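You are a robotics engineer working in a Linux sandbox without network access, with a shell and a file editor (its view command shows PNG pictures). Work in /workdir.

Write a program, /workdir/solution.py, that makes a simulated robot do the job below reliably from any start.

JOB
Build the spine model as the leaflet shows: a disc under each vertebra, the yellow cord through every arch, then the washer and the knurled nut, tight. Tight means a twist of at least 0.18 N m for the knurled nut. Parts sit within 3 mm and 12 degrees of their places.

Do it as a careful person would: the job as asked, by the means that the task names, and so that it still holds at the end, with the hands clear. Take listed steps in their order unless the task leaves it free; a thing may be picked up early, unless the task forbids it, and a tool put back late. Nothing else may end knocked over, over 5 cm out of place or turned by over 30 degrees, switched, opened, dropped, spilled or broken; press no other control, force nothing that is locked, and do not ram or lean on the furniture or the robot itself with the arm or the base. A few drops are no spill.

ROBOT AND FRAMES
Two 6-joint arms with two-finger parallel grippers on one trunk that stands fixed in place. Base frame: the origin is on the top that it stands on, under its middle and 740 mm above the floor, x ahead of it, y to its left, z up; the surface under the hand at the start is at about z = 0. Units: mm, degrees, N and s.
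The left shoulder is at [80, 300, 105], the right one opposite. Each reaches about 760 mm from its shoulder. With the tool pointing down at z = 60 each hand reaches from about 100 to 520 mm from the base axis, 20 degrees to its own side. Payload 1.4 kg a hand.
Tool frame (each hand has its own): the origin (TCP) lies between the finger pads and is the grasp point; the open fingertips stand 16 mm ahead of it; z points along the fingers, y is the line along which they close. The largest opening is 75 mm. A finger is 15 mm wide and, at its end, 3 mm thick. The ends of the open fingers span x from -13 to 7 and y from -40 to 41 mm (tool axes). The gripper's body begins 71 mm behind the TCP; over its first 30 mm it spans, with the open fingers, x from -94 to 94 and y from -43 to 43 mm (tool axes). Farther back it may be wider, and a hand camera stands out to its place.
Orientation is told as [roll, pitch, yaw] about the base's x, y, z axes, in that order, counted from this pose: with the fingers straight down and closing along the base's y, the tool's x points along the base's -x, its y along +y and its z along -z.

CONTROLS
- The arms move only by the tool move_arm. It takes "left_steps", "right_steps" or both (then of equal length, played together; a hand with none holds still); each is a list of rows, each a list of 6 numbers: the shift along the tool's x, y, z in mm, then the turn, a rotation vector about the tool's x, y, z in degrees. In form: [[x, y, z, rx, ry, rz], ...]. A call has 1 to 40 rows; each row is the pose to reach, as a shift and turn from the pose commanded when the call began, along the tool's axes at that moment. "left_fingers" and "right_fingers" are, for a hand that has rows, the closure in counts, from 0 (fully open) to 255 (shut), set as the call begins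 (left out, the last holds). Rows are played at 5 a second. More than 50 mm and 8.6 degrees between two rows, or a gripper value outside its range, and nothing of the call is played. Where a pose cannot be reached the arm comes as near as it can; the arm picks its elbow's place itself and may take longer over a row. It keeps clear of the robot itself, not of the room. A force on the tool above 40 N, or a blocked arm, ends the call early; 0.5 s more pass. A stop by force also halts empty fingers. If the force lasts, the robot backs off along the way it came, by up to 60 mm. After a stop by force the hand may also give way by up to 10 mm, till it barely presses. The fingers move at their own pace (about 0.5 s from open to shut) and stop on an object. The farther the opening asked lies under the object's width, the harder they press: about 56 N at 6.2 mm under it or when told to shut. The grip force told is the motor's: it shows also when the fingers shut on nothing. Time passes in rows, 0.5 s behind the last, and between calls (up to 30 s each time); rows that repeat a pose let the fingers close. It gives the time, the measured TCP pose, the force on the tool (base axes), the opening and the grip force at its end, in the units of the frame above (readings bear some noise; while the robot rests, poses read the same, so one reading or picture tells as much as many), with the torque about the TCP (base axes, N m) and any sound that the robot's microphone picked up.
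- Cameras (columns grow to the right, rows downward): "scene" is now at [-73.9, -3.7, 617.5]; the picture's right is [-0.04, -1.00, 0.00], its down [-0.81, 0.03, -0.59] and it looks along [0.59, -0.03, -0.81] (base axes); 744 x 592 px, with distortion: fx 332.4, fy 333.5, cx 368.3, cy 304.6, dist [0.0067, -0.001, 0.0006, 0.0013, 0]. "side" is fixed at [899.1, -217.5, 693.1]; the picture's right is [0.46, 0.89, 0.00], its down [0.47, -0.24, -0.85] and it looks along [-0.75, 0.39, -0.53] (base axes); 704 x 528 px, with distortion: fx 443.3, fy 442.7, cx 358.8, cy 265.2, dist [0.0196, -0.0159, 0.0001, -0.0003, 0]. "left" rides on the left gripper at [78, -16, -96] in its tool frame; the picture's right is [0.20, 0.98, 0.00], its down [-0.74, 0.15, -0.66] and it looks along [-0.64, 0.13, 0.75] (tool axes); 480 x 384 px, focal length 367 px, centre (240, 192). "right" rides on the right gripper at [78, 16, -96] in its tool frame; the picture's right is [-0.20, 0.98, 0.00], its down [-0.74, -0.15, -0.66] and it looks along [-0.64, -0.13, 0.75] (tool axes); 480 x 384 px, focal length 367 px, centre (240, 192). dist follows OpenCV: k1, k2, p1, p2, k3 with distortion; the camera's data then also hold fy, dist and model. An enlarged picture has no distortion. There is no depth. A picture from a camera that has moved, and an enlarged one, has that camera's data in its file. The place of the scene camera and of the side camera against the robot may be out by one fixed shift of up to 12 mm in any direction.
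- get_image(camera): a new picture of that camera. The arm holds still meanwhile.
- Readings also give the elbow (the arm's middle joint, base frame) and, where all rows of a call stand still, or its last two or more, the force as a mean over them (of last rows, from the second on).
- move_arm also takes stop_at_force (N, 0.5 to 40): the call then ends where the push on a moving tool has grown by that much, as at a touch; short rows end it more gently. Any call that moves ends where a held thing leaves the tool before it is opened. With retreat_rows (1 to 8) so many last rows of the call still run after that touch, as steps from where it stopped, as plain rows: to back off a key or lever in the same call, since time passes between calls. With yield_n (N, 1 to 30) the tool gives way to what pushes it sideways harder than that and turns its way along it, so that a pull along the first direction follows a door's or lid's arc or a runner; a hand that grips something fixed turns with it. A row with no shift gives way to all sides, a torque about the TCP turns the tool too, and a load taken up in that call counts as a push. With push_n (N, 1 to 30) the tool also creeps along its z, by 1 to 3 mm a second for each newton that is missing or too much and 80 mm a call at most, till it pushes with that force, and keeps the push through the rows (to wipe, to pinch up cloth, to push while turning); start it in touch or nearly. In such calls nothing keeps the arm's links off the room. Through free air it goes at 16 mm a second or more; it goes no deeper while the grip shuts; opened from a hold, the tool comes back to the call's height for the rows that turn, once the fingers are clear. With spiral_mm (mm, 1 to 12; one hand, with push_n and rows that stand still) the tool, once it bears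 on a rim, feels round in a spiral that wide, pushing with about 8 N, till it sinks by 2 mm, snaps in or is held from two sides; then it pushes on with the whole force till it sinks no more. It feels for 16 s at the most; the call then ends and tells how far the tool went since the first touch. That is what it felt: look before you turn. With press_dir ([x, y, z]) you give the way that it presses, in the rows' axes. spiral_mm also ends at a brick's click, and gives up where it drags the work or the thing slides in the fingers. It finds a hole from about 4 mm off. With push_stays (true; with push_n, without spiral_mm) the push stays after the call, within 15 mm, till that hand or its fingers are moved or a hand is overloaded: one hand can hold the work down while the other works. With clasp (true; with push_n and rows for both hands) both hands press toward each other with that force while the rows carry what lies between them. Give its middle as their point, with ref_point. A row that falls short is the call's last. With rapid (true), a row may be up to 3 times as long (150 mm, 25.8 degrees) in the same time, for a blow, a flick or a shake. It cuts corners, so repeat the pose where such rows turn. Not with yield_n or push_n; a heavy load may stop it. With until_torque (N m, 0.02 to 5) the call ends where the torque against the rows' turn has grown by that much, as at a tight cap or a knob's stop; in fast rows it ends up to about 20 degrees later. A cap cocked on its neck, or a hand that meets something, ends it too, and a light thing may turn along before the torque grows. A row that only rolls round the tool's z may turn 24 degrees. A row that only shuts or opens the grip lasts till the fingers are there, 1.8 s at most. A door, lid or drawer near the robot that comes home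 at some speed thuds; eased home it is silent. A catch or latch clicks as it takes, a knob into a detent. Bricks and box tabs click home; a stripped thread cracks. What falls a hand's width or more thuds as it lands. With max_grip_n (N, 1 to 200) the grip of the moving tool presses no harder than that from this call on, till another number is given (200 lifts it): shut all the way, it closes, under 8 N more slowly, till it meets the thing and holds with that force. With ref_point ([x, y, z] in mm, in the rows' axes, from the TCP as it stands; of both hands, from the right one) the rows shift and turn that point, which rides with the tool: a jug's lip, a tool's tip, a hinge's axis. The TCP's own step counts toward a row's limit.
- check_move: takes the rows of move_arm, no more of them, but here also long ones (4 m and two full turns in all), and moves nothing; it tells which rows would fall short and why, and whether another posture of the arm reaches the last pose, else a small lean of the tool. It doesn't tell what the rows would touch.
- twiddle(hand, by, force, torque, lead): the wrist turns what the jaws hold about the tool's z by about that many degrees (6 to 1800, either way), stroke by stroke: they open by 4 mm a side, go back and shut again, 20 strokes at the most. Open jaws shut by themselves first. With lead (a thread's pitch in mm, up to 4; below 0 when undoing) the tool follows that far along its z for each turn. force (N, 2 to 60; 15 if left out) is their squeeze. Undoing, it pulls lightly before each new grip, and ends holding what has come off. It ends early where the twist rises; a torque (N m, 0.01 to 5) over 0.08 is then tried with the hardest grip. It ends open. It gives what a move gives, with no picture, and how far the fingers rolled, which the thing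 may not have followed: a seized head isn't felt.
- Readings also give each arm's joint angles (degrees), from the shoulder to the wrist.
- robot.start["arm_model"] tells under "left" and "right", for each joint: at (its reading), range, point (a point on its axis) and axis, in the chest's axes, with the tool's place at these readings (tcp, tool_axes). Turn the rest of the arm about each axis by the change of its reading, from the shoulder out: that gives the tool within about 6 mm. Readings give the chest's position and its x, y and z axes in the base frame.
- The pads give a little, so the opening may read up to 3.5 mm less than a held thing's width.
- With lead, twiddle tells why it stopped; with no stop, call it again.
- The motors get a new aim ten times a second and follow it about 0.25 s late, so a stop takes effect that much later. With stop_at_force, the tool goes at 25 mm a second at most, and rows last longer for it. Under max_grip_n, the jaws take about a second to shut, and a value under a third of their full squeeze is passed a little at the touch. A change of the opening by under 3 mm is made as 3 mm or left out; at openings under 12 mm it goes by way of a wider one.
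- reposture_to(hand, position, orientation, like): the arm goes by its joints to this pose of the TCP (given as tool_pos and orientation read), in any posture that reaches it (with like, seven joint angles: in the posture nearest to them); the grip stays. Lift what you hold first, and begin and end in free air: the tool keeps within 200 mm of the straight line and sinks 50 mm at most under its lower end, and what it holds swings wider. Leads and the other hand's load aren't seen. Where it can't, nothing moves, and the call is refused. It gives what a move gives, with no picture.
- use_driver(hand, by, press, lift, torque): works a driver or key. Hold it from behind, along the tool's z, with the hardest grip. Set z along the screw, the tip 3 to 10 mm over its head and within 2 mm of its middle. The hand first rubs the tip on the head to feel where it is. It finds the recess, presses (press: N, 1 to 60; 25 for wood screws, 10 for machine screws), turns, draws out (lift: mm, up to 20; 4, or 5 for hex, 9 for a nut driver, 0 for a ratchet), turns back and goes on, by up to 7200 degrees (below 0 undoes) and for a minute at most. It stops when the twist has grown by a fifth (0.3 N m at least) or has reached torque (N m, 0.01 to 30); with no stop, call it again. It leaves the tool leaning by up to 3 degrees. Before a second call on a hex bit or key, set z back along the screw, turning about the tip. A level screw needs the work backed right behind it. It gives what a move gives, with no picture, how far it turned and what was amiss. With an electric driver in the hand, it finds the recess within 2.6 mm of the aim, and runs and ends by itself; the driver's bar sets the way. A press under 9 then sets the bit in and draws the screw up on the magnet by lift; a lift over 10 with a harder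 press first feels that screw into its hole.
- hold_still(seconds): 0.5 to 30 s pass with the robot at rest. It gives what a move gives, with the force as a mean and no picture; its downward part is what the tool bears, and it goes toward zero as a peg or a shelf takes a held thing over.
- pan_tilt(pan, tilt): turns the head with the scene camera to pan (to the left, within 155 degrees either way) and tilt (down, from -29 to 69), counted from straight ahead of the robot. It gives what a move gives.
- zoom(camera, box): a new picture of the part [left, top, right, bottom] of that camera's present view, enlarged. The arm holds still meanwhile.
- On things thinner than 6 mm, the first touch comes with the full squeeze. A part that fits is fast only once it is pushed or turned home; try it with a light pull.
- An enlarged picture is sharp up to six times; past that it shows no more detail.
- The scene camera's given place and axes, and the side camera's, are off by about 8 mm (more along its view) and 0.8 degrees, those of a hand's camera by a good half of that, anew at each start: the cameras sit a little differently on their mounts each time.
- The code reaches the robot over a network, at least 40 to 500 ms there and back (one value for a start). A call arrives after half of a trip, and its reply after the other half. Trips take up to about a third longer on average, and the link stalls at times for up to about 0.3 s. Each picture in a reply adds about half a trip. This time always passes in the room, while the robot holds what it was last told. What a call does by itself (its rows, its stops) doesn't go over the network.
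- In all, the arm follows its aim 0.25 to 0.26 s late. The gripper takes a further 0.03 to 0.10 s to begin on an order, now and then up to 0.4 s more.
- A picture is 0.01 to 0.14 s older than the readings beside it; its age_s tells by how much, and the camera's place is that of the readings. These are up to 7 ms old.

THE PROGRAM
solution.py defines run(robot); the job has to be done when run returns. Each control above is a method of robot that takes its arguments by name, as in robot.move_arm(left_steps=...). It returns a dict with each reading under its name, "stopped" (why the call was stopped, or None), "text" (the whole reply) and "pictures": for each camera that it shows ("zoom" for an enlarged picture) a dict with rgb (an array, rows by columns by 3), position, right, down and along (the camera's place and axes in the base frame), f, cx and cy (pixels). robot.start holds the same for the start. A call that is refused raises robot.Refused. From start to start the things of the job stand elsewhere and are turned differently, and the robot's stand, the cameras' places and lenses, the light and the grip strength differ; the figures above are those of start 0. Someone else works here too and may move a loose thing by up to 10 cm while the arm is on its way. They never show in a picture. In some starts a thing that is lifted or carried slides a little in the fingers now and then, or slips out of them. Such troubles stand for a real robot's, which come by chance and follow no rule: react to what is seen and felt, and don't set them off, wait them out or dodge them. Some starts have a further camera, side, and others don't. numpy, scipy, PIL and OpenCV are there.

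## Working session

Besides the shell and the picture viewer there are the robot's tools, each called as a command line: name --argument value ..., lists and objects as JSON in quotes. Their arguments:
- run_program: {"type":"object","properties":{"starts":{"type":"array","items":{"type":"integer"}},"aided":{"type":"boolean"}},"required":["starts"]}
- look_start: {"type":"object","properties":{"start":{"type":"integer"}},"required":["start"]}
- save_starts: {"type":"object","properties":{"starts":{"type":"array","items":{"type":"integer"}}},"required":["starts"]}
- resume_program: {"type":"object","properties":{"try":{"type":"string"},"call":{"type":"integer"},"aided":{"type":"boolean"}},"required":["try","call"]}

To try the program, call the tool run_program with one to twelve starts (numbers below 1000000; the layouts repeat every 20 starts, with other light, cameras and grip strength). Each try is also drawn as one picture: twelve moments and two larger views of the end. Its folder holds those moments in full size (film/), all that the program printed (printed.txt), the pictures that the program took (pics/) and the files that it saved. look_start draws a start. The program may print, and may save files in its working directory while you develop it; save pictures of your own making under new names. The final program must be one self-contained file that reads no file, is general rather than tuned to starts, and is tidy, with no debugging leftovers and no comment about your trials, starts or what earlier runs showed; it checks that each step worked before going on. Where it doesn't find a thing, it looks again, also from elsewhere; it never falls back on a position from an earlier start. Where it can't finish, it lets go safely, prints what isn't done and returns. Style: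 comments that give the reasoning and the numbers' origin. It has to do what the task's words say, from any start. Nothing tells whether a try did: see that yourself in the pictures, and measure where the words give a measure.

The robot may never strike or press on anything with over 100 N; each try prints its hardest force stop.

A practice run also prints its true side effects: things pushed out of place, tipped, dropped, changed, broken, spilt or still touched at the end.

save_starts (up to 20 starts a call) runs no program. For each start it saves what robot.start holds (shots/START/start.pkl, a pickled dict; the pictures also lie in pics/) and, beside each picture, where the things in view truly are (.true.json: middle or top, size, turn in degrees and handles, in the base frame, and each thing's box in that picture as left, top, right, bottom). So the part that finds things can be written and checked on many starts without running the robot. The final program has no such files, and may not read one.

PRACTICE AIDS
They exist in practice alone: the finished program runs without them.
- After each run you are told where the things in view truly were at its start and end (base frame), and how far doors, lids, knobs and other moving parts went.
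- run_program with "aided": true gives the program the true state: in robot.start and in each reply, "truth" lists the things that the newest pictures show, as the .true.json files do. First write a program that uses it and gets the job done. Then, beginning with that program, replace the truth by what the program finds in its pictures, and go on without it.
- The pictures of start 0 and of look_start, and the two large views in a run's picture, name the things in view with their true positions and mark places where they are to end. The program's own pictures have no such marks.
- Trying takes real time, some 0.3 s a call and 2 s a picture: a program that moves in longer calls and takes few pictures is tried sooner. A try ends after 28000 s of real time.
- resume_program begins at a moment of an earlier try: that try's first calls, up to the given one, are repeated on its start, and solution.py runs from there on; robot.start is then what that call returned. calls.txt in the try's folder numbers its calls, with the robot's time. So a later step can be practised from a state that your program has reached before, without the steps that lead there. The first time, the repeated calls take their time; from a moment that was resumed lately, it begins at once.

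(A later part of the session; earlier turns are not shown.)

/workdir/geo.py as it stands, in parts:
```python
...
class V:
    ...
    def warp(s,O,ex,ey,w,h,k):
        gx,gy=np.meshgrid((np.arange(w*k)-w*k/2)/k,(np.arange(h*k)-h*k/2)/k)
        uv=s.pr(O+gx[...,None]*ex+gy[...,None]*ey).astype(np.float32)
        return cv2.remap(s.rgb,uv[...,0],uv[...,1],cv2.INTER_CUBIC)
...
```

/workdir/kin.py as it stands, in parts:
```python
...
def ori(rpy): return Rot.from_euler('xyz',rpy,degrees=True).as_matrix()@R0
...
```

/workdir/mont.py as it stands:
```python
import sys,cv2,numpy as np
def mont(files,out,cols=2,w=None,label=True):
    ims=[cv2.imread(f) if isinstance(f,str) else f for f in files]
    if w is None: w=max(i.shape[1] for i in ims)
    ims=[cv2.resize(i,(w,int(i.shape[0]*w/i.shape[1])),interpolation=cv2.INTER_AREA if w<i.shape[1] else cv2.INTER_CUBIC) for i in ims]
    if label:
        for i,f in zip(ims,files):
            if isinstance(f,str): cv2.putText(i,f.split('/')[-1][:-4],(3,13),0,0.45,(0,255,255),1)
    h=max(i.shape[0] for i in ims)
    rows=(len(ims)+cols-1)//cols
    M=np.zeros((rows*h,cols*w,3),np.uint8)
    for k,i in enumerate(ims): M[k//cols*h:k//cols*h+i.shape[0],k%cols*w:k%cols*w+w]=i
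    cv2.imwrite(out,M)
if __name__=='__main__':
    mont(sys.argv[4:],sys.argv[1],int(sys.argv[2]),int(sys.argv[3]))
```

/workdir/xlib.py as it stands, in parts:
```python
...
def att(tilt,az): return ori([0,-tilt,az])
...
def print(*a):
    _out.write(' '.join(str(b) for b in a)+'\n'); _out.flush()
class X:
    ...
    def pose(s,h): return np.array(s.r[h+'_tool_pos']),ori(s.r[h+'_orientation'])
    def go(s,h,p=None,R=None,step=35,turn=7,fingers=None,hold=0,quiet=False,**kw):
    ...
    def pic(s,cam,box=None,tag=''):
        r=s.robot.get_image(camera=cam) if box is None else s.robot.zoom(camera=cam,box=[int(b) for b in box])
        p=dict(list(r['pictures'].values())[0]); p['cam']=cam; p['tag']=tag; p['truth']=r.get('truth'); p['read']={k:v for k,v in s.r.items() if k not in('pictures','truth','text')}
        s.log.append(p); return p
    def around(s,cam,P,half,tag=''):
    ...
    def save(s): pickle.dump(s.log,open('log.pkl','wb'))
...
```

```bash
cd /workdir
cat > /tmp/s.py <<'E'
import sys; sys.path.insert(0,'/workdir')
from geo import *
from kin import ori
im=np.full((700,1400,3),255,np.uint8); tips={}
for i in range(20):
    S=pickle.load(open(f'shots/{i}/start.pkl','rb'))
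    for h in('left','right'):
        v=V(S['pictures'][h]); R=ori(S[h+'_orientation']); v.C=(v.C-S[h+'_tool_pos'])@R; v.R=R.T@v.R
        if i==0: print(v.C,v.R.T.round(4).tolist(),v.f)
        g=cv2.GaussianBlur(v.rgb.max(2),(0,0),.6)
        for k,s in enumerate((-1,1)):
            w=v.warp(np.array([0,s*37.5,-15.]),np.array([1.,0,0]),np.array([0,0,1.]),100,100,7).max(2)
            tips.setdefault((h,s),[]).append(w)
ims=[]
for k,w in tips.items():
    w=np.array(w).astype(np.float32); m=(w<75).mean(0); o=cv2.cvtColor((255-255*m).astype(np.uint8),cv2.COLOR_GRAY2BGR)
    o[np.abs(m-.5)<.03]=(0,0,255)
    for x in range(-50,51,10):
        for z in range(-60,31,10): cv2.circle(o,(350+7*x,350+7*(z+15)),2,(0,200,0) if x*z else (255,0,0),-1)
    ims.append(o[:,:]); print(k)
from mont import mont
mont(ims,'/tmp/a.png',4,380)
E
python3 /tmp/s.py
```

```text
[ 79.38 -17.12 -96.98] [[0.2016, 0.9795, -0.0008], [-0.7394, 0.1517, -0.6559], [-0.6423, 0.1329, 0.7548]] 367.0
[ 80.35  16.6  -96.7 ] [[-0.203, 0.9792, -0.0004], [-0.7382, -0.1534, -0.6569], [-0.6433, -0.133, 0.754]] 367.0
('left', -1)
('left', 1)
('right', -1)
('right', 1)
```

View /tmp/a.png

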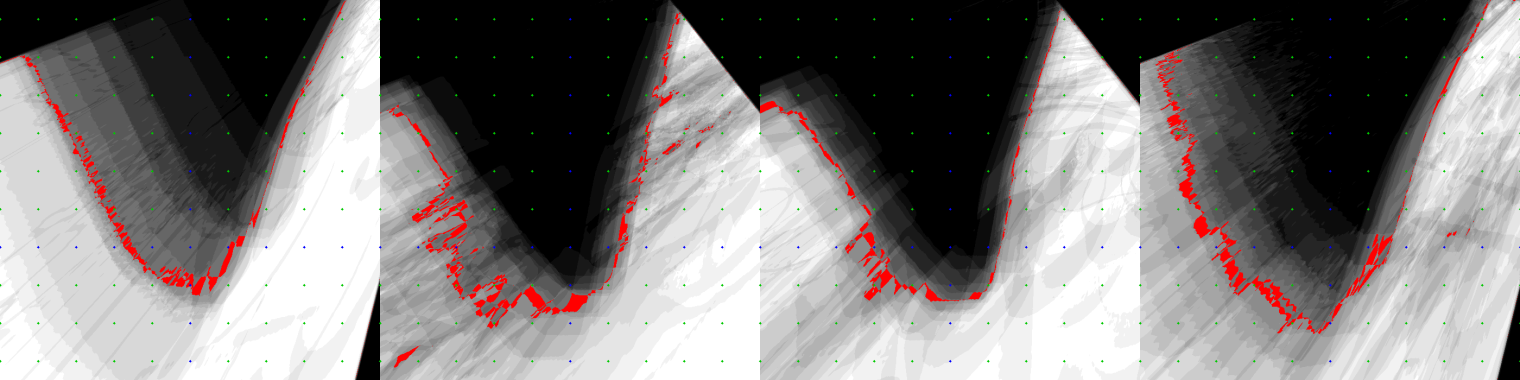

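```bash
cd /workdir; cat > /tmp/s.py <<'E'
import sys; sys.path.insert(0,'/workdir')
from geo import *
from kin import ori
def rel(p,rd,h):
    v=V(p); R=ori(rd[h+'_orientation']); return (v.C-rd[h+'_tool_pos'])@R, (R.T@v.R)[:,2]
for i in range(6):
    S=pickle.load(open(f'shots/{i}/start.pkl','rb'))
    print(i,[rel(S['pictures'][h],S,h) for h in('left','right')])
for p in pickle.load(open('runs/006_start3/log.pkl','rb'))[11::3]: print(p['cam'],rel(p,p['read'],p['cam']))
E
python3 /tmp/s.py | sed 's/array//g'
cat > e5.py <<'E'
def run(robot):
    x=X(robot)
    for h,sg in (('left',1),('right',-1)):
        x.go(h,[390,sg*300,145],att(5,0)); x.go(h,[300,sg*300,165],att(0,0)); x.go(h,[140,sg*130,120],att(0,-sg*90))
        x.pic(h,tag='full')
        for f,w in ((0,75),(115,41),(255,0)):
            x.go(h,fingers=f,hold=3)
            p,R=x.pose(h)
            for s in ((-1,1) if w else (0,)): x.around(h,p+R@[4,s*w/2,8],14,'tip')
        x.go(h,[250,sg*300,165],att(0,0),fingers=0)
    x.go('left',[170,100,170],att(0,-10),fingers=115)
    x.go('right',[170,-90,190],att(40,80))
    x.around('right',[170,100,200],60,'side'); x.around('right',[170,80,170],25,'side')
    x.go('left',[170,60,170],att(0,-100))
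    x.around('right',[170,60,200],70,'side');x.around('right',[170,60,170],30,'side')
    x.save()
E
cat xlib.py e5.py > solution.py
```

```text
0 [(([ 79.38, -17.12, -96.98]), ([-0.64,  0.13,  0.75])), (([ 80.35,  16.6 , -96.7 ]), ([-0.64, -0.13,  0.75]))]
1 [(([ 79.75, -17.04, -96.57]), ([-0.64,  0.13,  0.75])), (([ 80.44,  16.31, -96.37]), ([-0.64, -0.13,  0.75]))]
2 [(([ 79.74, -16.94, -96.58]), ([-0.64,  0.13,  0.75])), (([ 80.14,  17.03, -96.69]), ([-0.64, -0.13,  0.75]))]
3 [(([ 79.64, -17.27, -96.61]), ([-0.64,  0.13,  0.75])), (([ 80.29,  16.63, -96.97]), ([-0.64, -0.13,  0.75]))]
4 [(([ 79.69, -17.08, -96.62]), ([-0.64,  0.13,  0.75])), (([ 80.53,  16.7 , -96.66]), ([-0.64, -0.13,  0.75]))]
5 [(([ 79.64, -17.17, -96.41]), ([-0.64,  0.13,  0.75])), (([ 79.99,  16.58, -96.92]), ([-0.64, -0.13,  0.76]))]
left (([ 79.52, -17.3 , -96.76]), ([-0.64,  0.13,  0.75]))
left (([ 78.68, -17.01, -96.11]), ([-0.64,  0.13,  0.75]))
left (([ 80.05, -17.41, -96.67]), ([-0.64,  0.13,  0.75]))
left (([ 80.03, -17.05, -96.8 ]), ([-0.64,  0.13,  0.75]))
left (([ 79.5 , -17.12, -96.46]), ([-0.64,  0.13,  0.75]))
right (([ 80.52,  16.67, -96.73]), ([-0.64, -0.13,  0.75]))
right (([ 79.71,  16.61, -97.33]), ([-0.65, -0.13,  0.75]))
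right (([ 80.48,  16.34, -96.44]), ([-0.64, -0.13,  0.75]))
right (([ 80.55,  16.39, -96.63]), ([-0.64, -0.13,  0.75]))
right (([ 80.42,  16.41, -97.28]), ([-0.64, -0.13,  0.75]))
```

run_program --starts '[3]'

```text
start 3: the program ran to its end; ended at 42 s after 33 calls; force stops 0; side effects: none; picture: runs/008_start3/film.png
truly, at the start (base frame, mm): spine stand middle [294.0, 6.0, 129.0], turned -82.0 degrees; spinal disc middle [267.0, 107.0, 14.0], turned 101.0 degrees; purple vertebra middle [431.0, -187.0, 22.0], turned -72.0 degrees; spinal disc middle [311.0, 236.0, 14.0], turned -82.0 degrees; blue vertebra middle [351.0, 136.0, 22.0], turned -92.0 degrees; spinal disc middle [434.0, 169.0, 14.0], turned 12.0 degrees; green vertebra middle [263.0, -139.0, 22.0], turned -77.0 degrees; spinal disc middle [235.0, -239.0, 14.0], turned -82.0 degrees; orange vertebra middle [215.0, 206.0, 22.0], turned -90.0 degrees; spinal disc middle [324.0, -224.0, 14.0], turned -82.0 degrees; red vertebra middle [370.0, -109.0, 22.0], turned -88.0 degrees; thick washer middle [415.0, 99.0, 12.0], turned -82.0 degrees; knurled nut middle [435.0, -40.0, 18.0], turned -82.0 degrees; muscle stimulator middle [330.0, -374.0, 59.0], turned 6.0 degrees; blue shorts middle [455.0, 449.0, 33.0], its own corners (two of the hem, then the upper outer ends) [[507.0, 446.0, 1.0], [487.0, 564.0, 1.0], [378.0, 565.0, 5.0], [369.0, 414.0, 3.0]], the middle of its top edge [429.0, 525.0, 1.0], 19% lying open; green lead middle [468.0, -447.0, 13.0]
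truly, at the end (base frame, mm): spine stand middle [294.0, 6.0, 129.0], turned -82.0 degrees; spinal disc middle [267.0, 107.0, 14.0], turned 101.0 degrees; purple vertebra middle [431.0, -187.0, 22.0], turned -72.0 degrees; spinal disc middle [311.0, 236.0, 14.0], turned -82.0 degrees; blue vertebra middle [351.0, 136.0, 22.0], turned -92.0 degrees; spinal disc middle [434.0, 169.0, 14.0], turned 12.0 degrees; green vertebra middle [263.0, -139.0, 22.0], turned -77.0 degrees; spinal disc middle [235.0, -239.0, 14.0], turned -82.0 degrees; orange vertebra middle [215.0, 206.0, 22.0], turned -90.0 degrees; spinal disc middle [324.0, -224.0, 14.0], turned -82.0 degrees; red vertebra middle [370.0, -109.0, 22.0], turned -88.0 degrees; thick washer middle [415.0, 99.0, 12.0], turned -82.0 degrees; knurled nut middle [435.0, -40.0, 18.0], turned -82.0 degrees; spine model board middle [312.0, 9.0, 5.0], turned -82.0 degrees; muscle stimulator middle [330.0, -374.0, 59.0], turned 6.0 degrees; spine model leaflet middle [587.0, 21.0, 133.0], turned -84.0 degrees
```

```bash
cd /workdir; R=$(ls -d runs/* | tail -1); python3 - <<E
import pickle,numpy as np
from mont import mont
L=pickle.load(open('$R/log.pkl','rb'))
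g=lambda a:(255*(a/255.)**.6).astype(np.uint8)
mont([g(p['rgb'][:,:,::-1]) for p in L],'/tmp/a.png',4,380)
E
```

```text
(no output)
```

View /tmp/a.png

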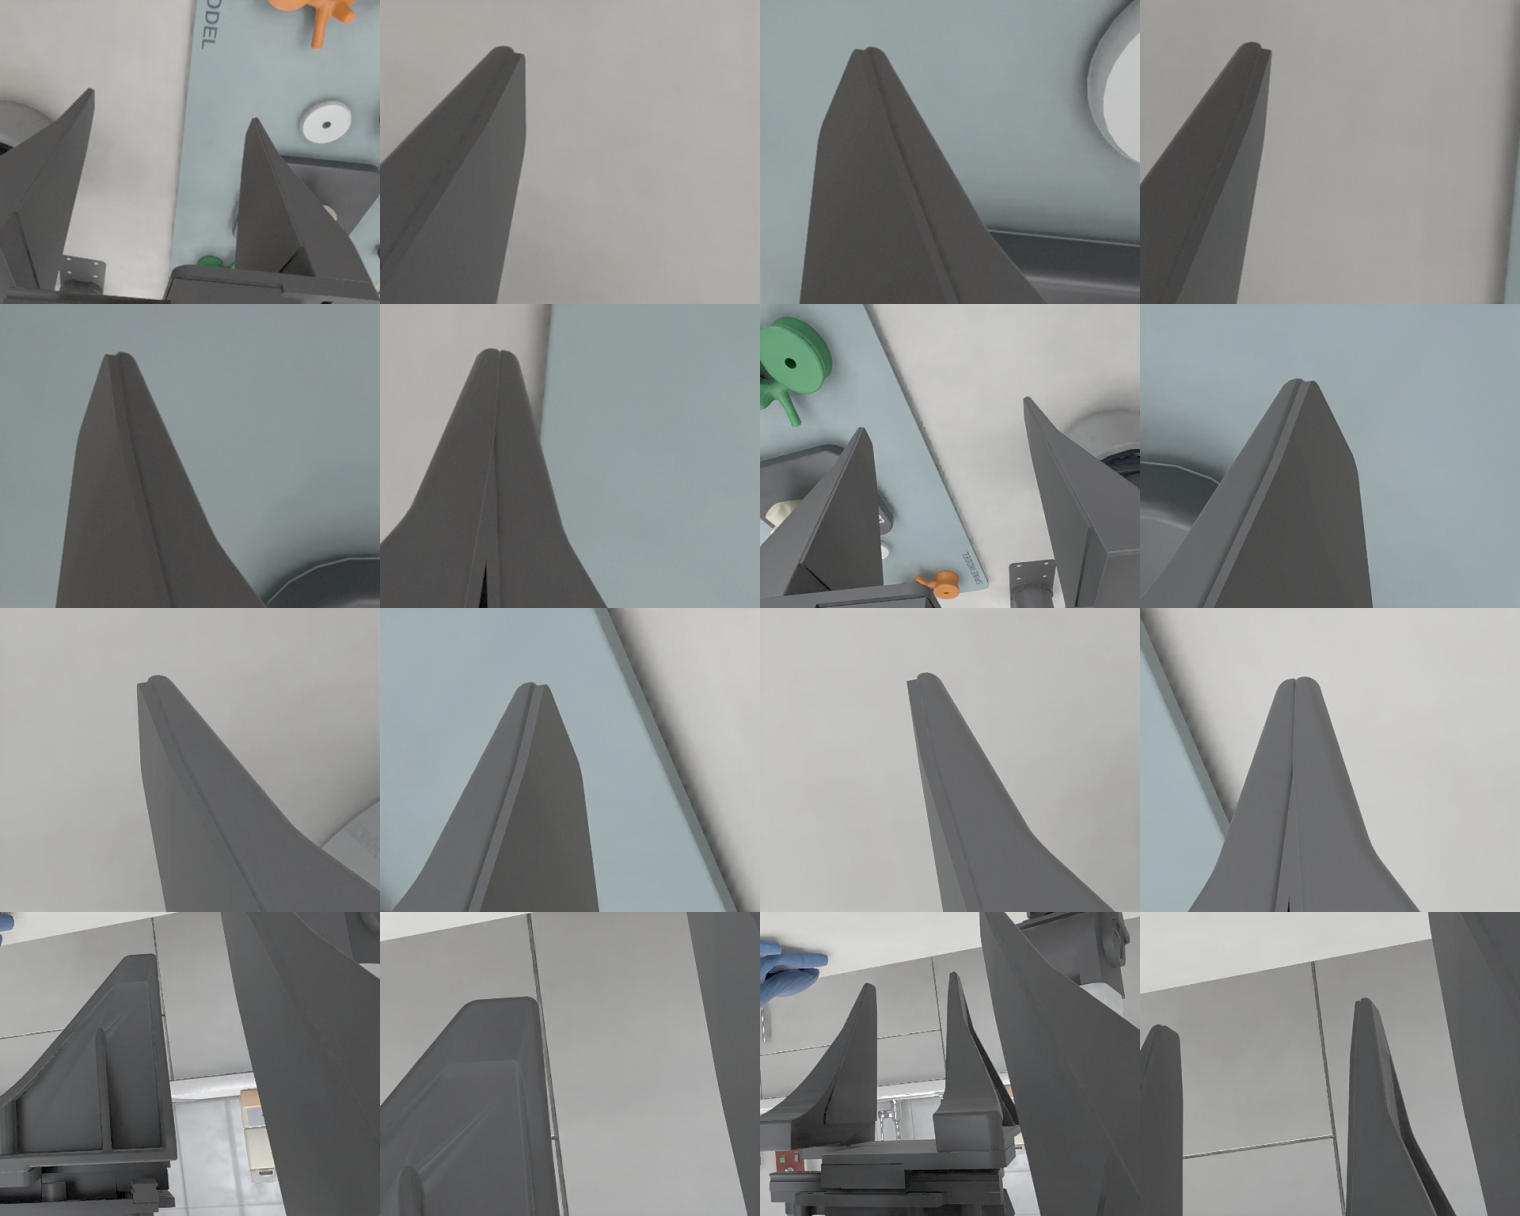

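```bash
cd /workdir && ls -la && cat kin.py && cat xlib.py
```

```text
total 80
drwxr-xr-x  6 agent agent 4096 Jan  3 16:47 .
drwxr-xr-x 22 root  root  4096 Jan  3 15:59 ..
-rw-r--r--  1 agent agent 2828 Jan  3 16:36 cal1.py
-rw-r--r--  1 agent agent 2255 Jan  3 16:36 cal2.py
-rw-r--r--  1 agent agent 1312 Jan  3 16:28 e1.py
-rw-r--r--  1 agent agent 1218 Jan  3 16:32 e2.py
-rw-r--r--  1 agent agent 1980 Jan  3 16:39 e3.py
-rw-r--r--  1 agent agent 1333 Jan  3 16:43 e4.py
-rw-r--r--  1 agent agent  789 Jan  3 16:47 e5.py
-rw-r--r--  1 agent agent 3913 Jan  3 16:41 geo.py
-rw-r--r--  1 agent agent 2985 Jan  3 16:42 geo2.py
-rw-r--r--  1 agent agent 1831 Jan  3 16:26 kin.py
-rw-r--r--  1 agent agent  788 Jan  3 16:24 mont.py
drwxr-xr-x  2 agent agent 4096 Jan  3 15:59 pics
drwxr-xr-x 10 agent agent 4096 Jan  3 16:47 runs
drwxr-xr-x 22 agent agent 4096 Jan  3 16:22 shots
-rw-r--r--  1 agent agent 3612 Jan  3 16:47 solution.py
drwxr-xr-x  3 agent agent 4096 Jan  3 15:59 start0
-rw-r--r--  1 agent agent 2823 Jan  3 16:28 xlib.py
import numpy as np, pickle
from scipy.spatial.transform import Rotation as Rot
R0=np.diag([-1.,1,-1])
def ori(rpy): return Rot.from_euler('xyz',rpy,degrees=True).as_matrix()@R0
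def att(tilt,az): return ori([0,-tilt,az])
class Kin:
    def __init__(s,m,chest):
        k=[0,1,3,4,5,6]
        s.q0=np.array(m['at'])[k]; s.lim=np.array(m['range'])[k]
        s.p=np.array(m['point'])[k]+chest; s.a=np.array(m['axis'])[k]; s.a/=np.linalg.norm(s.a,axis=1)[:,None]
        s.t=np.array(m['tcp'])+chest; s.R=Rot.from_matrix(np.array(m['tool_axes']).T).as_matrix()
    def fk(s,q):
        R=np.eye(3);t=np.zeros(3);P=[];A=[]
        for p,a,d in zip(s.p,s.a,np.radians(q-s.q0)):
            P.append(R@p+t);A.append(R@a)
            r=Rot.from_rotvec(a*d).as_matrix()
            t=t+R@(p-r@p);R=R@r
        return R@s.t+t,R@s.R,np.array(P),np.array(A)
    def ik(s,p,R,q=None):
        q=s.q0.copy() if q is None else q.copy()
        for i in range(60):
            t,r,P,A=s.fk(q)
            e=np.r_[p-t,200*Rot.from_matrix(R@r.T).as_rotvec()]
            if np.abs(e).max()<0.01: break
            J=np.vstack([np.cross(A,t-P).T,200*A.T])
            d=np.degrees(np.linalg.solve(J.T@J+25*np.eye(6),J.T@e))
            q+=d*min(1,15/np.abs(d).max())
        m=min((q-s.lim[:,0]).min(),(s.lim[:,1]-q).min())
        return q,(m if np.abs(e).max()<0.5 else -99)
if __name__=='__main__':
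    s=pickle.load(open('shots/0/start.pkl','rb'))
    K=Kin(s['arm_model']['left'],np.array(s['chest position']))
    for pos in ([320,0,285],[350,-35,285],[290,80,285],[320,0,240],[320,0,80]):
        print(pos)
        print('az  ',' '.join('%4d'%a for a in range(-140,61,10)))
        for tilt in (15,20,25,30,35,40,50,60,75):
            print('%3d '%tilt,' '.join('%4d'%K.ik(np.array(pos,float),att(tilt,az))[1] for az in range(-140,61,10)))
import numpy as np, cv2, pickle, time
from scipy.spatial.transform import Rotation as Rot
R0=np.diag([-1.,1,-1])
np.set_printoptions(precision=2,suppress=True,linewidth=200)
def ori(rpy): return Rot.from_euler('xyz',rpy,degrees=True).as_matrix()@R0
def att(tilt,az): return ori([0,-tilt,az])
def rv(R): return Rot.from_matrix(R).as_rotvec(degrees=True)
def vr(v): return Rot.from_rotvec(v,degrees=True).as_matrix()
_out=open('out.txt','w')
def print(*a):
    _out.write(' '.join(str(b) for b in a)+'\n'); _out.flush()
class X:
    def __init__(s,robot):
        s.robot=robot; s.r=robot.start; s.cmd={h:s.pose(h) for h in ('left','right')}; s.log=[]
    def pose(s,h): return np.array(s.r[h+'_tool_pos']),ori(s.r[h+'_orientation'])
    def go(s,h,p=None,R=None,step=35,turn=7,fingers=None,hold=0,quiet=False,**kw):
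        p0,Ra=s.cmd[h]
        p=p0 if p is None else np.array(p,float); R=Ra if R is None else R
        d=Ra.T@(p-p0); w=rv(Ra.T@R)
        n=max(1,int(np.ceil(max(np.linalg.norm(d)/step,np.linalg.norm(w)/turn))))
        rows=[list(np.r_[d,w]*(i+1)/n) for i in range(n)]; rows+=[rows[-1]]*hold
        if fingers is not None: kw[h+'_fingers']=int(fingers)
        s.r=s.robot.move_arm(**{h+'_steps':rows},**kw)
        s.cmd[h]=(p,R)
        pm,Rm=s.pose(h)
        if s.r['stopped']: s.cmd[h]=(pm,Rm); print('STOP',s.r['stopped'])
        if not quiet: print('go',h,'t%.0f'%s.r['clock'],p,'err',pm-p,rv(Rm@R.T),'F',s.r[h+'_force'],'w',s.r[h+'_width'],'q',s.r[h+'_joint angles'])
        return s.r
    def pic(s,cam,box=None,tag=''):
        r=s.robot.get_image(camera=cam) if box is None else s.robot.zoom(camera=cam,box=[int(b) for b in box])
        p=dict(list(r['pictures'].values())[0]); p['cam']=cam; p['tag']=tag; p['truth']=r.get('truth'); p['read']={k:v for k,v in s.r.items() if k not in('pictures','truth','text')}
        s.log.append(p); return p
    def around(s,cam,P,half,tag=''):
        if cam in('left','right'):
            p,R=s.pose(cam); sg=-1 if cam=='left' else 1
            c=dict(position=p+R@[78,16*sg,-96],right=R@[-.2*sg,.98,0],down=R@[-.74,-.15*sg,-.66],along=R@[-.64,-.13*sg,.75],f=367,cx=240,cy=192)
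        else: c=s.robot.start['pictures'][cam]
        d=np.array(P)-c['position']; z=d@c['along']; u=c['cx']+c['f']*(d@c['right'])/z; v=c['cy']+c['f']*(d@c['down'])/z
        k=half*c['f']/z
        H,W=s.robot.start['pictures'][cam]['rgb'].shape[:2]
        k=min(k,H/2-1,W/2.5-1); u=np.clip(u,k*1.25,W-k*1.25); v=np.clip(v,k,H-k)
        return s.pic(cam,[u-k*1.25,v-k,u+k*1.25,v+k],tag)
    def save(s): pickle.dump(s.log,open('log.pkl','wb'))
    def thing(s,name,near=None):
        t=[t for t in s.robot.start['truth'] if name in t['name']]
        if near is not None: t.sort(key=lambda a:np.linalg.norm(np.array(a['centre'][:2])-near[:2]))
        return t[0]
```

```bash
cd /workdir && cat geo.py geo2.py cal2.py e5.py; ls runs
```

```text
import pickle,cv2,numpy as np,json
from scipy.spatial.transform import Rotation as Rot
from scipy.optimize import least_squares
from scipy import ndimage as ni
np.set_printoptions(precision=2,suppress=True,linewidth=200)
class V:
    def __init__(s,p):
        s.rgb=p['rgb'];s.C=np.array(p['position'],float);s.R=Rot.from_matrix(np.c_[p['right'],p['down'],p['along']]).as_matrix();s.f=p['f'];s.c=np.array([p['cx'],p['cy']])-.5
    def pr(s,X):
        d=(np.asarray(X,float)-s.C)@s.R; return s.c+s.f*d[...,:2]/d[...,2:]
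    def ray(s,uv): return s.R@np.r_[(np.array(uv)-s.c)/s.f,1]
    def plane(s,uv,z): r=s.ray(uv); return s.C+r*(z-s.C[2])/r[2]
    def warp(s,O,ex,ey,w,h,k):
        gx,gy=np.meshgrid((np.arange(w*k)-w*k/2)/k,(np.arange(h*k)-h*k/2)/k)
        uv=s.pr(O+gx[...,None]*ex+gy[...,None]*ey).astype(np.float32)
        return cv2.remap(s.rgb,uv[...,0],uv[...,1],cv2.INTER_CUBIC)
def hole(v,X,rad=14):
    uv=v.pr(X); k=v.f/np.linalg.norm(X-v.C); r=int(rad*k)
    u0,v0=int(uv[0])-r,int(uv[1])-r
    if u0<0 or v0<0 or u0+2*r>=v.rgb.shape[1] or v0+2*r>=v.rgb.shape[0]: return None
    g=np.log(v.rgb.max(2).astype(np.float32)+12); n=int(11*k)|1
    d=(cv2.morphologyEx(g,cv2.MORPH_CLOSE,cv2.getStructuringElement(cv2.MORPH_ELLIPSE,(n,n)))-g)
    lab,_=ni.label(d>0.25); best=None
    for i,sl in enumerate(ni.find_objects(lab)):
        y,x=np.nonzero(lab[sl]==i+1); x=x+sl[1].start;y=y+sl[0].start
        if len(x)<12*k*k or len(x)>70*k*k or np.hypot(x.mean()-uv[0],y.mean()-uv[1])>r: continue
        ev=np.linalg.eigvalsh(np.cov(x,y)); fill=len(x)/(4*np.pi*np.sqrt(ev.prod()))
        if fill>.93 and ev[1]/ev[0]<4: best=np.array([x.mean(),y.mean(),4*np.sqrt(ev[1])/k])
    return best
if __name__=='__main__':
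    L=pickle.load(open('runs/006_start3/log.pkl','rb'))
    T=json.load(open('shots/3/pics/000_scene.true.json'))['things']
    LM=[];N=[]
    for t in T:
        c=np.array(t['centre'],float)
        if any(w in t['name'] for w in('disc','wash','nut')): LM.append([c[0],c[1],t['foot_top_z'][1]]);N.append(t['name'])
        if 'vert' in t['name']:
            a=np.radians(t['yaw']+90); LM.append([c[0]-26.5*np.cos(a),c[1]-26.5*np.sin(a),32]);N.append(t['name'])
    LM=np.array(LM); Vs=[V(p) for p in L[:11]]; obs=[]
    for k,v in enumerate(Vs):
        for i,X in enumerate(LM):
            h=hole(v,X,22)
            if h is not None: obs.append((k,i,h))
    print([(k,N[i][:3],round(h[2],1)) for k,i,h in obs])
    def cams(x):
        W=[V(p) for p in L[:11]]
        for k,v in enumerate(W):
            y=x[:6] if k<7 else x[6:12]; v.C=v.C+y[:3]; v.R=Rot.from_rotvec(y[3:],degrees=True).as_matrix()@v.R
        return W
    sig=np.array([[4,4,4] if 'vert' in n else [.3,.3,.3] for n in N])
    def res(x):
        W=cams(x); lm=LM+x[12:].reshape(-1,3)
        return np.r_[np.concatenate([(W[k].pr(lm[i])-h[:2])/.5 for k,i,h in obs]),x[:12]/np.tile([8,8,8,.6,.6,.6],2),x[12:]/sig.ravel()]
    f=least_squares(res,np.zeros(12+LM.size),loss='cauchy',f_scale=2); print(f.x[:12],np.abs(f.fun[:2*len(obs)]).reshape(-1,2).max(1).round(1))
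    lm=LM+f.x[12:].reshape(-1,3)
    for n,a,b in zip(N,lm,LM): print(n,a,a-b)
    W=cams(f.x); pickle.dump(([(v.C,v.R) for v in W],lm,N),open('/tmp/geo.pkl','wb'))
    from mont import mont
    ims=[]
    for t in T:
        if 'vert' in t['name']:
            i=N.index(t['name']); a=np.radians(t['yaw']+90); eu=np.array([np.cos(a),np.sin(a),0]); ev=np.array([np.sin(a),-np.cos(a),0])
            for grp in (W[1:7],W[8:11]):
                v=min(grp,key=lambda v:np.abs(v.pr(lm[i]+25*eu)-[360,280]).max())
                im=v.warp(lm[i]+25*eu-[0,0,0],ev,-eu,100,110,3)[:,:,::-1].copy()
                for g in range(-50,51,10):
                    for u in range(-30,81,10): cv2.circle(im,(150+3*g,165-3*(u-25)),1,(255,255,255) if g*u else (0,255,255),-1)
                ims.append(im)
    mont(ims[0::2]+ims[1::2],'/tmp/a.png',5,300)
from geo import *
from mont import mont
L=pickle.load(open('runs/006_start3/log.pkl','rb')); P,lm,N=pickle.load(open('/tmp/geo.pkl','rb'))
W=[V(p) for p in L[:11]]
for v,(C,R) in zip(W,P): v.C,v.R=C,R
T=json.load(open('shots/3/pics/000_scene.true.json'))['things']
HUE=dict(purple=138,blue=109,green=68,orange=11,red=0)
def caps(x):
    a,b,v1,u2,v2,z1,r1,u3,z3,r3,u4,z4,z5,r4,u6,v6,z6,r6,u7,v7,z7,r7,u8,v8,z8=x
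    C=[]
    for s in(1,-1):
        C+=[([12,s*v1,z1],[u2,s*v2,z1],r1),([u2,s*v2,z1],[u3,0,z3],r3),([u2,s*v2,z1],[u6,s*v6,z6],r6),([u2,s*v2,z1],[u7,s*v7,z7],r7),([u3,s*4,z3],[u8,s*v8,z8],r7)]
    C+=[([u3,0,z3],[u4,0,z4],r4),([u3,0,z3],[u4,0,z5],r4)]
    return C
def sd(x,o,D):
    out=[]
    for p,q,r in caps(x):
        t=np.linspace(0,1,25)[:,None]; S=np.array(p)*(1-t)+np.array(q)*t-o
        out.append(np.sqrt(np.maximum((S**2).sum(1)[None]-(D@S.T)**2,0)).min(1)-r)
    th=np.linspace(0,2*np.pi,240)
    for z,k in((1,0),(22,0),(11.5,2.5),(6,1.7),(17,1.7)):
        S=np.c_[(x[1]-1-k)*np.cos(th),(x[0]-1-k)*np.sin(th),0*th+z]-o
        d=np.sqrt(np.maximum((S**2).sum(1)[None]-(D@S.T)**2,0)).min(1)
        Q=o+D*((z-o[2])/D[:,2:]); ins=(Q[:,0]/(x[1]-1-k))**2+(Q[:,1]/(x[0]-1-k))**2<1
        out.append(np.where(ins,-d,d)-1)
    return np.min(out,0)
x0=np.array([24,18.5,12,30,13,15,4,45,13,4,68,14,8,3.5,33,38,17,3.5,39,16,23,3.5,48,8,5.])
for t in T:
    if 'vert' not in t['name']: continue
    i=N.index(t['name']); a=np.radians(t['yaw']+90); Rv=Rot.from_euler('z',a).as_matrix(); O=lm[i]-[0,0,23]; D=[]
    for grp in (W[1:7],W[8:11]):
        v=min(grp,key=lambda v:np.abs(v.pr(O+25*Rv[:,0])-[360,280]).max())
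        hsv=cv2.cvtColor(cv2.GaussianBlur(v.rgb,(0,0),.7),cv2.COLOR_RGB2HSV).astype(int); dh=np.abs((hsv[...,0]-HUE[t['name'].split()[0]]+90)%180-90)
        m=(dh<14)&(hsv[...,1]>(140 if 'blue' in t['name'] else 90)); lab,_=ni.label(m); uv=v.pr(O+[0,10,23]).astype(int); m=lab==lab[uv[1],uv[0]]
        c=max(cv2.findContours(m.astype(np.uint8),cv2.RETR_EXTERNAL,cv2.CHAIN_APPROX_NONE)[0],key=len)[::3,0]
        d=np.array([v.ray(p) for p in c]); d/=np.linalg.norm(d,axis=1)[:,None]; D.append(((v.C-O)@Rv,d@Rv))
    f=least_squares(lambda x:np.r_[np.concatenate([sd(x,o,d)+.15 for o,d in D])/.4,(x-x0)/3],x0,loss='soft_l1',max_nfev=25)
    print(t['name'],f.x.round(1).tolist(),np.median(np.abs(f.fun))*.4)
print('a,b,v1,u2,v2,z1,r1,u3,z3,r3,u4,z4,z5,r4,u6,v6,z6,r6,u7,v7,z7,r7,u8,v8,z8')
ims=[]
O=np.array([294,6,130.])
for v in(W[0],W[7]):
    d=O-v.C; ex=np.cross(d,[0,0,1]); ex/=np.linalg.norm(ex); print(ex)
    im=v.warp(O,ex,np.array([0,0,-1.]),160,280,3)[:,:,::-1].copy()
    for g in range(-80,81,10):
        for z in range(0,271,10): cv2.circle(im,(240+3*g,420-3*(z-130)),1,(255,255,255) if g and z%50 else (0,0,255),-1)
    ims.append(im)
im=W[0].warp(np.array([312,9,10.]),np.array([np.sin(.1396),-np.cos(.1396),0]),-np.array([np.cos(.1396),np.sin(.1396),0]),240,420,2)[:,:,::-1].copy(); ims.append(im)
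mont(ims,'/tmp/a.png',3,480)
import pickle,sys,cv2,numpy as np
from scipy.spatial.transform import Rotation as Rot
from scipy.optimize import least_squares
from kin import *
np.set_printoptions(precision=2,suppress=True,linewidth=200)
run=sys.argv[1]; stn=sys.argv[2]
L=pickle.load(open(run+'/log.pkl','rb')); S=pickle.load(open(f'shots/{stn}/start.pkl','rb'))
obs,LM,NM=pickle.load(open('/tmp/obs.pkl','rb'))
K={h:Kin(S['arm_model'][h],np.array(S['chest position'])) for h in ('left','right')}
for h in K:
    e=[]
    for p in L:
        q=np.array(p['read'][h+'_joint angles'])[[0,1,3,4,5,6]]
        t,R,_,_=K[h].fk(q); e.append(t-p['read'][h+'_tool_pos'])
    print(h,'fk err',np.std(e,0),np.abs(e).max(0))
def grav(P,A,t):
    m=[0,1.0,1.0,0.4,0.4,0.6]; pts=list(P)+[t]
    tau=np.zeros(6)
    for j in range(6):
        for k in range(j,6):
            c=(pts[k]+pts[k+1])/2; tau[j]+=np.cross(c-P[j],[0,0,-9.81*m[k]])@A[j]/1000
    return tau
for h in K:
    O=[o for o in obs if L[o[0]]['cam']==h]
    pre={}
    for k in set(o[0] for o in O):
        p=L[k]; q=np.array(p['read'][h+'_joint angles'])[[0,1,3,4,5,6]]
        t,R,P,A=K[h].fk(q); pre[k]=(P,A,grav(P,A,t),R)
    def cam(k,x,mode):
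        p=L[k];P,A,tau,Rt=pre[k]
        R=Rot.from_matrix(np.c_[p['right'],p['down'],p['along']]).as_matrix(); C=p['position']+Rt@x[6:9]; R=R@Rot.from_rotvec(x[9:12],degrees=True).as_matrix()
        dq=x[:6]+(x[12:18]*tau if mode>0 else 0)
        for j in range(5,-1,-1):
            r=Rot.from_rotvec(A[j]*dq[j],degrees=True).as_matrix(); C=P[j]+r@(C-P[j]); R=r@R
        return C,R
    def res(x,mode):
        lm=LM+x[18:].reshape(-1,3); out=[]; cs={k:cam(k,x,mode) for k in pre}
        for k,i,u,v,s in O:
            C,R=cs[k]; d=(lm[i]-C)@R; out+=[240+367*d[0]/d[2]-u,192+367*d[1]/d[2]-v]
        return np.r_[out,x[:6]/4,x[6:9]/3,x[9:12]/.4,x[12:18]/1,x[18:]/.7]
    for mode in (0,1):
        f=least_squares(res,np.zeros(18+LM.size),args=(mode,),loss='soft_l1')
        r=f.fun[:2*len(O)].reshape(-1,2)
        print(h,mode,'med',np.median(np.linalg.norm(r,axis=1)),'dq',f.x[:6],'cam',f.x[6:12],'k',f.x[12:18])
    for k in sorted(pre): print(k,np.array(L[k]['read'][h+'_joint angles']),r[[o[0]==k for o in O]].round(1).tolist())
    print(f.x[18:].reshape(-1,3).T,NM)
def run(robot):
    x=X(robot)
    for h,sg in (('left',1),('right',-1)):
        x.go(h,[390,sg*300,145],att(5,0)); x.go(h,[300,sg*300,165],att(0,0)); x.go(h,[140,sg*130,120],att(0,-sg*90))
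        x.pic(h,tag='full')
        for f,w in ((0,75),(115,41),(255,0)):
            x.go(h,fingers=f,hold=3)
            p,R=x.pose(h)
            for s in ((-1,1) if w else (0,)): x.around(h,p+R@[4,s*w/2,8],14,'tip')
        x.go(h,[250,sg*300,165],att(0,0),fingers=0)
    x.go('left',[170,100,170],att(0,-10),fingers=115)
    x.go('right',[170,-90,190],att(40,80))
    x.around('right',[170,100,200],60,'side'); x.around('right',[170,80,170],25,'side')
    x.go('left',[170,60,170],att(0,-100))
    x.around('right',[170,60,200],70,'side');x.around('right',[170,60,170],30,'side')
    x.save()
002_start0
003_start3
004_start3
005_start3
006_start3
007_start3
007_start6
008_start3
```

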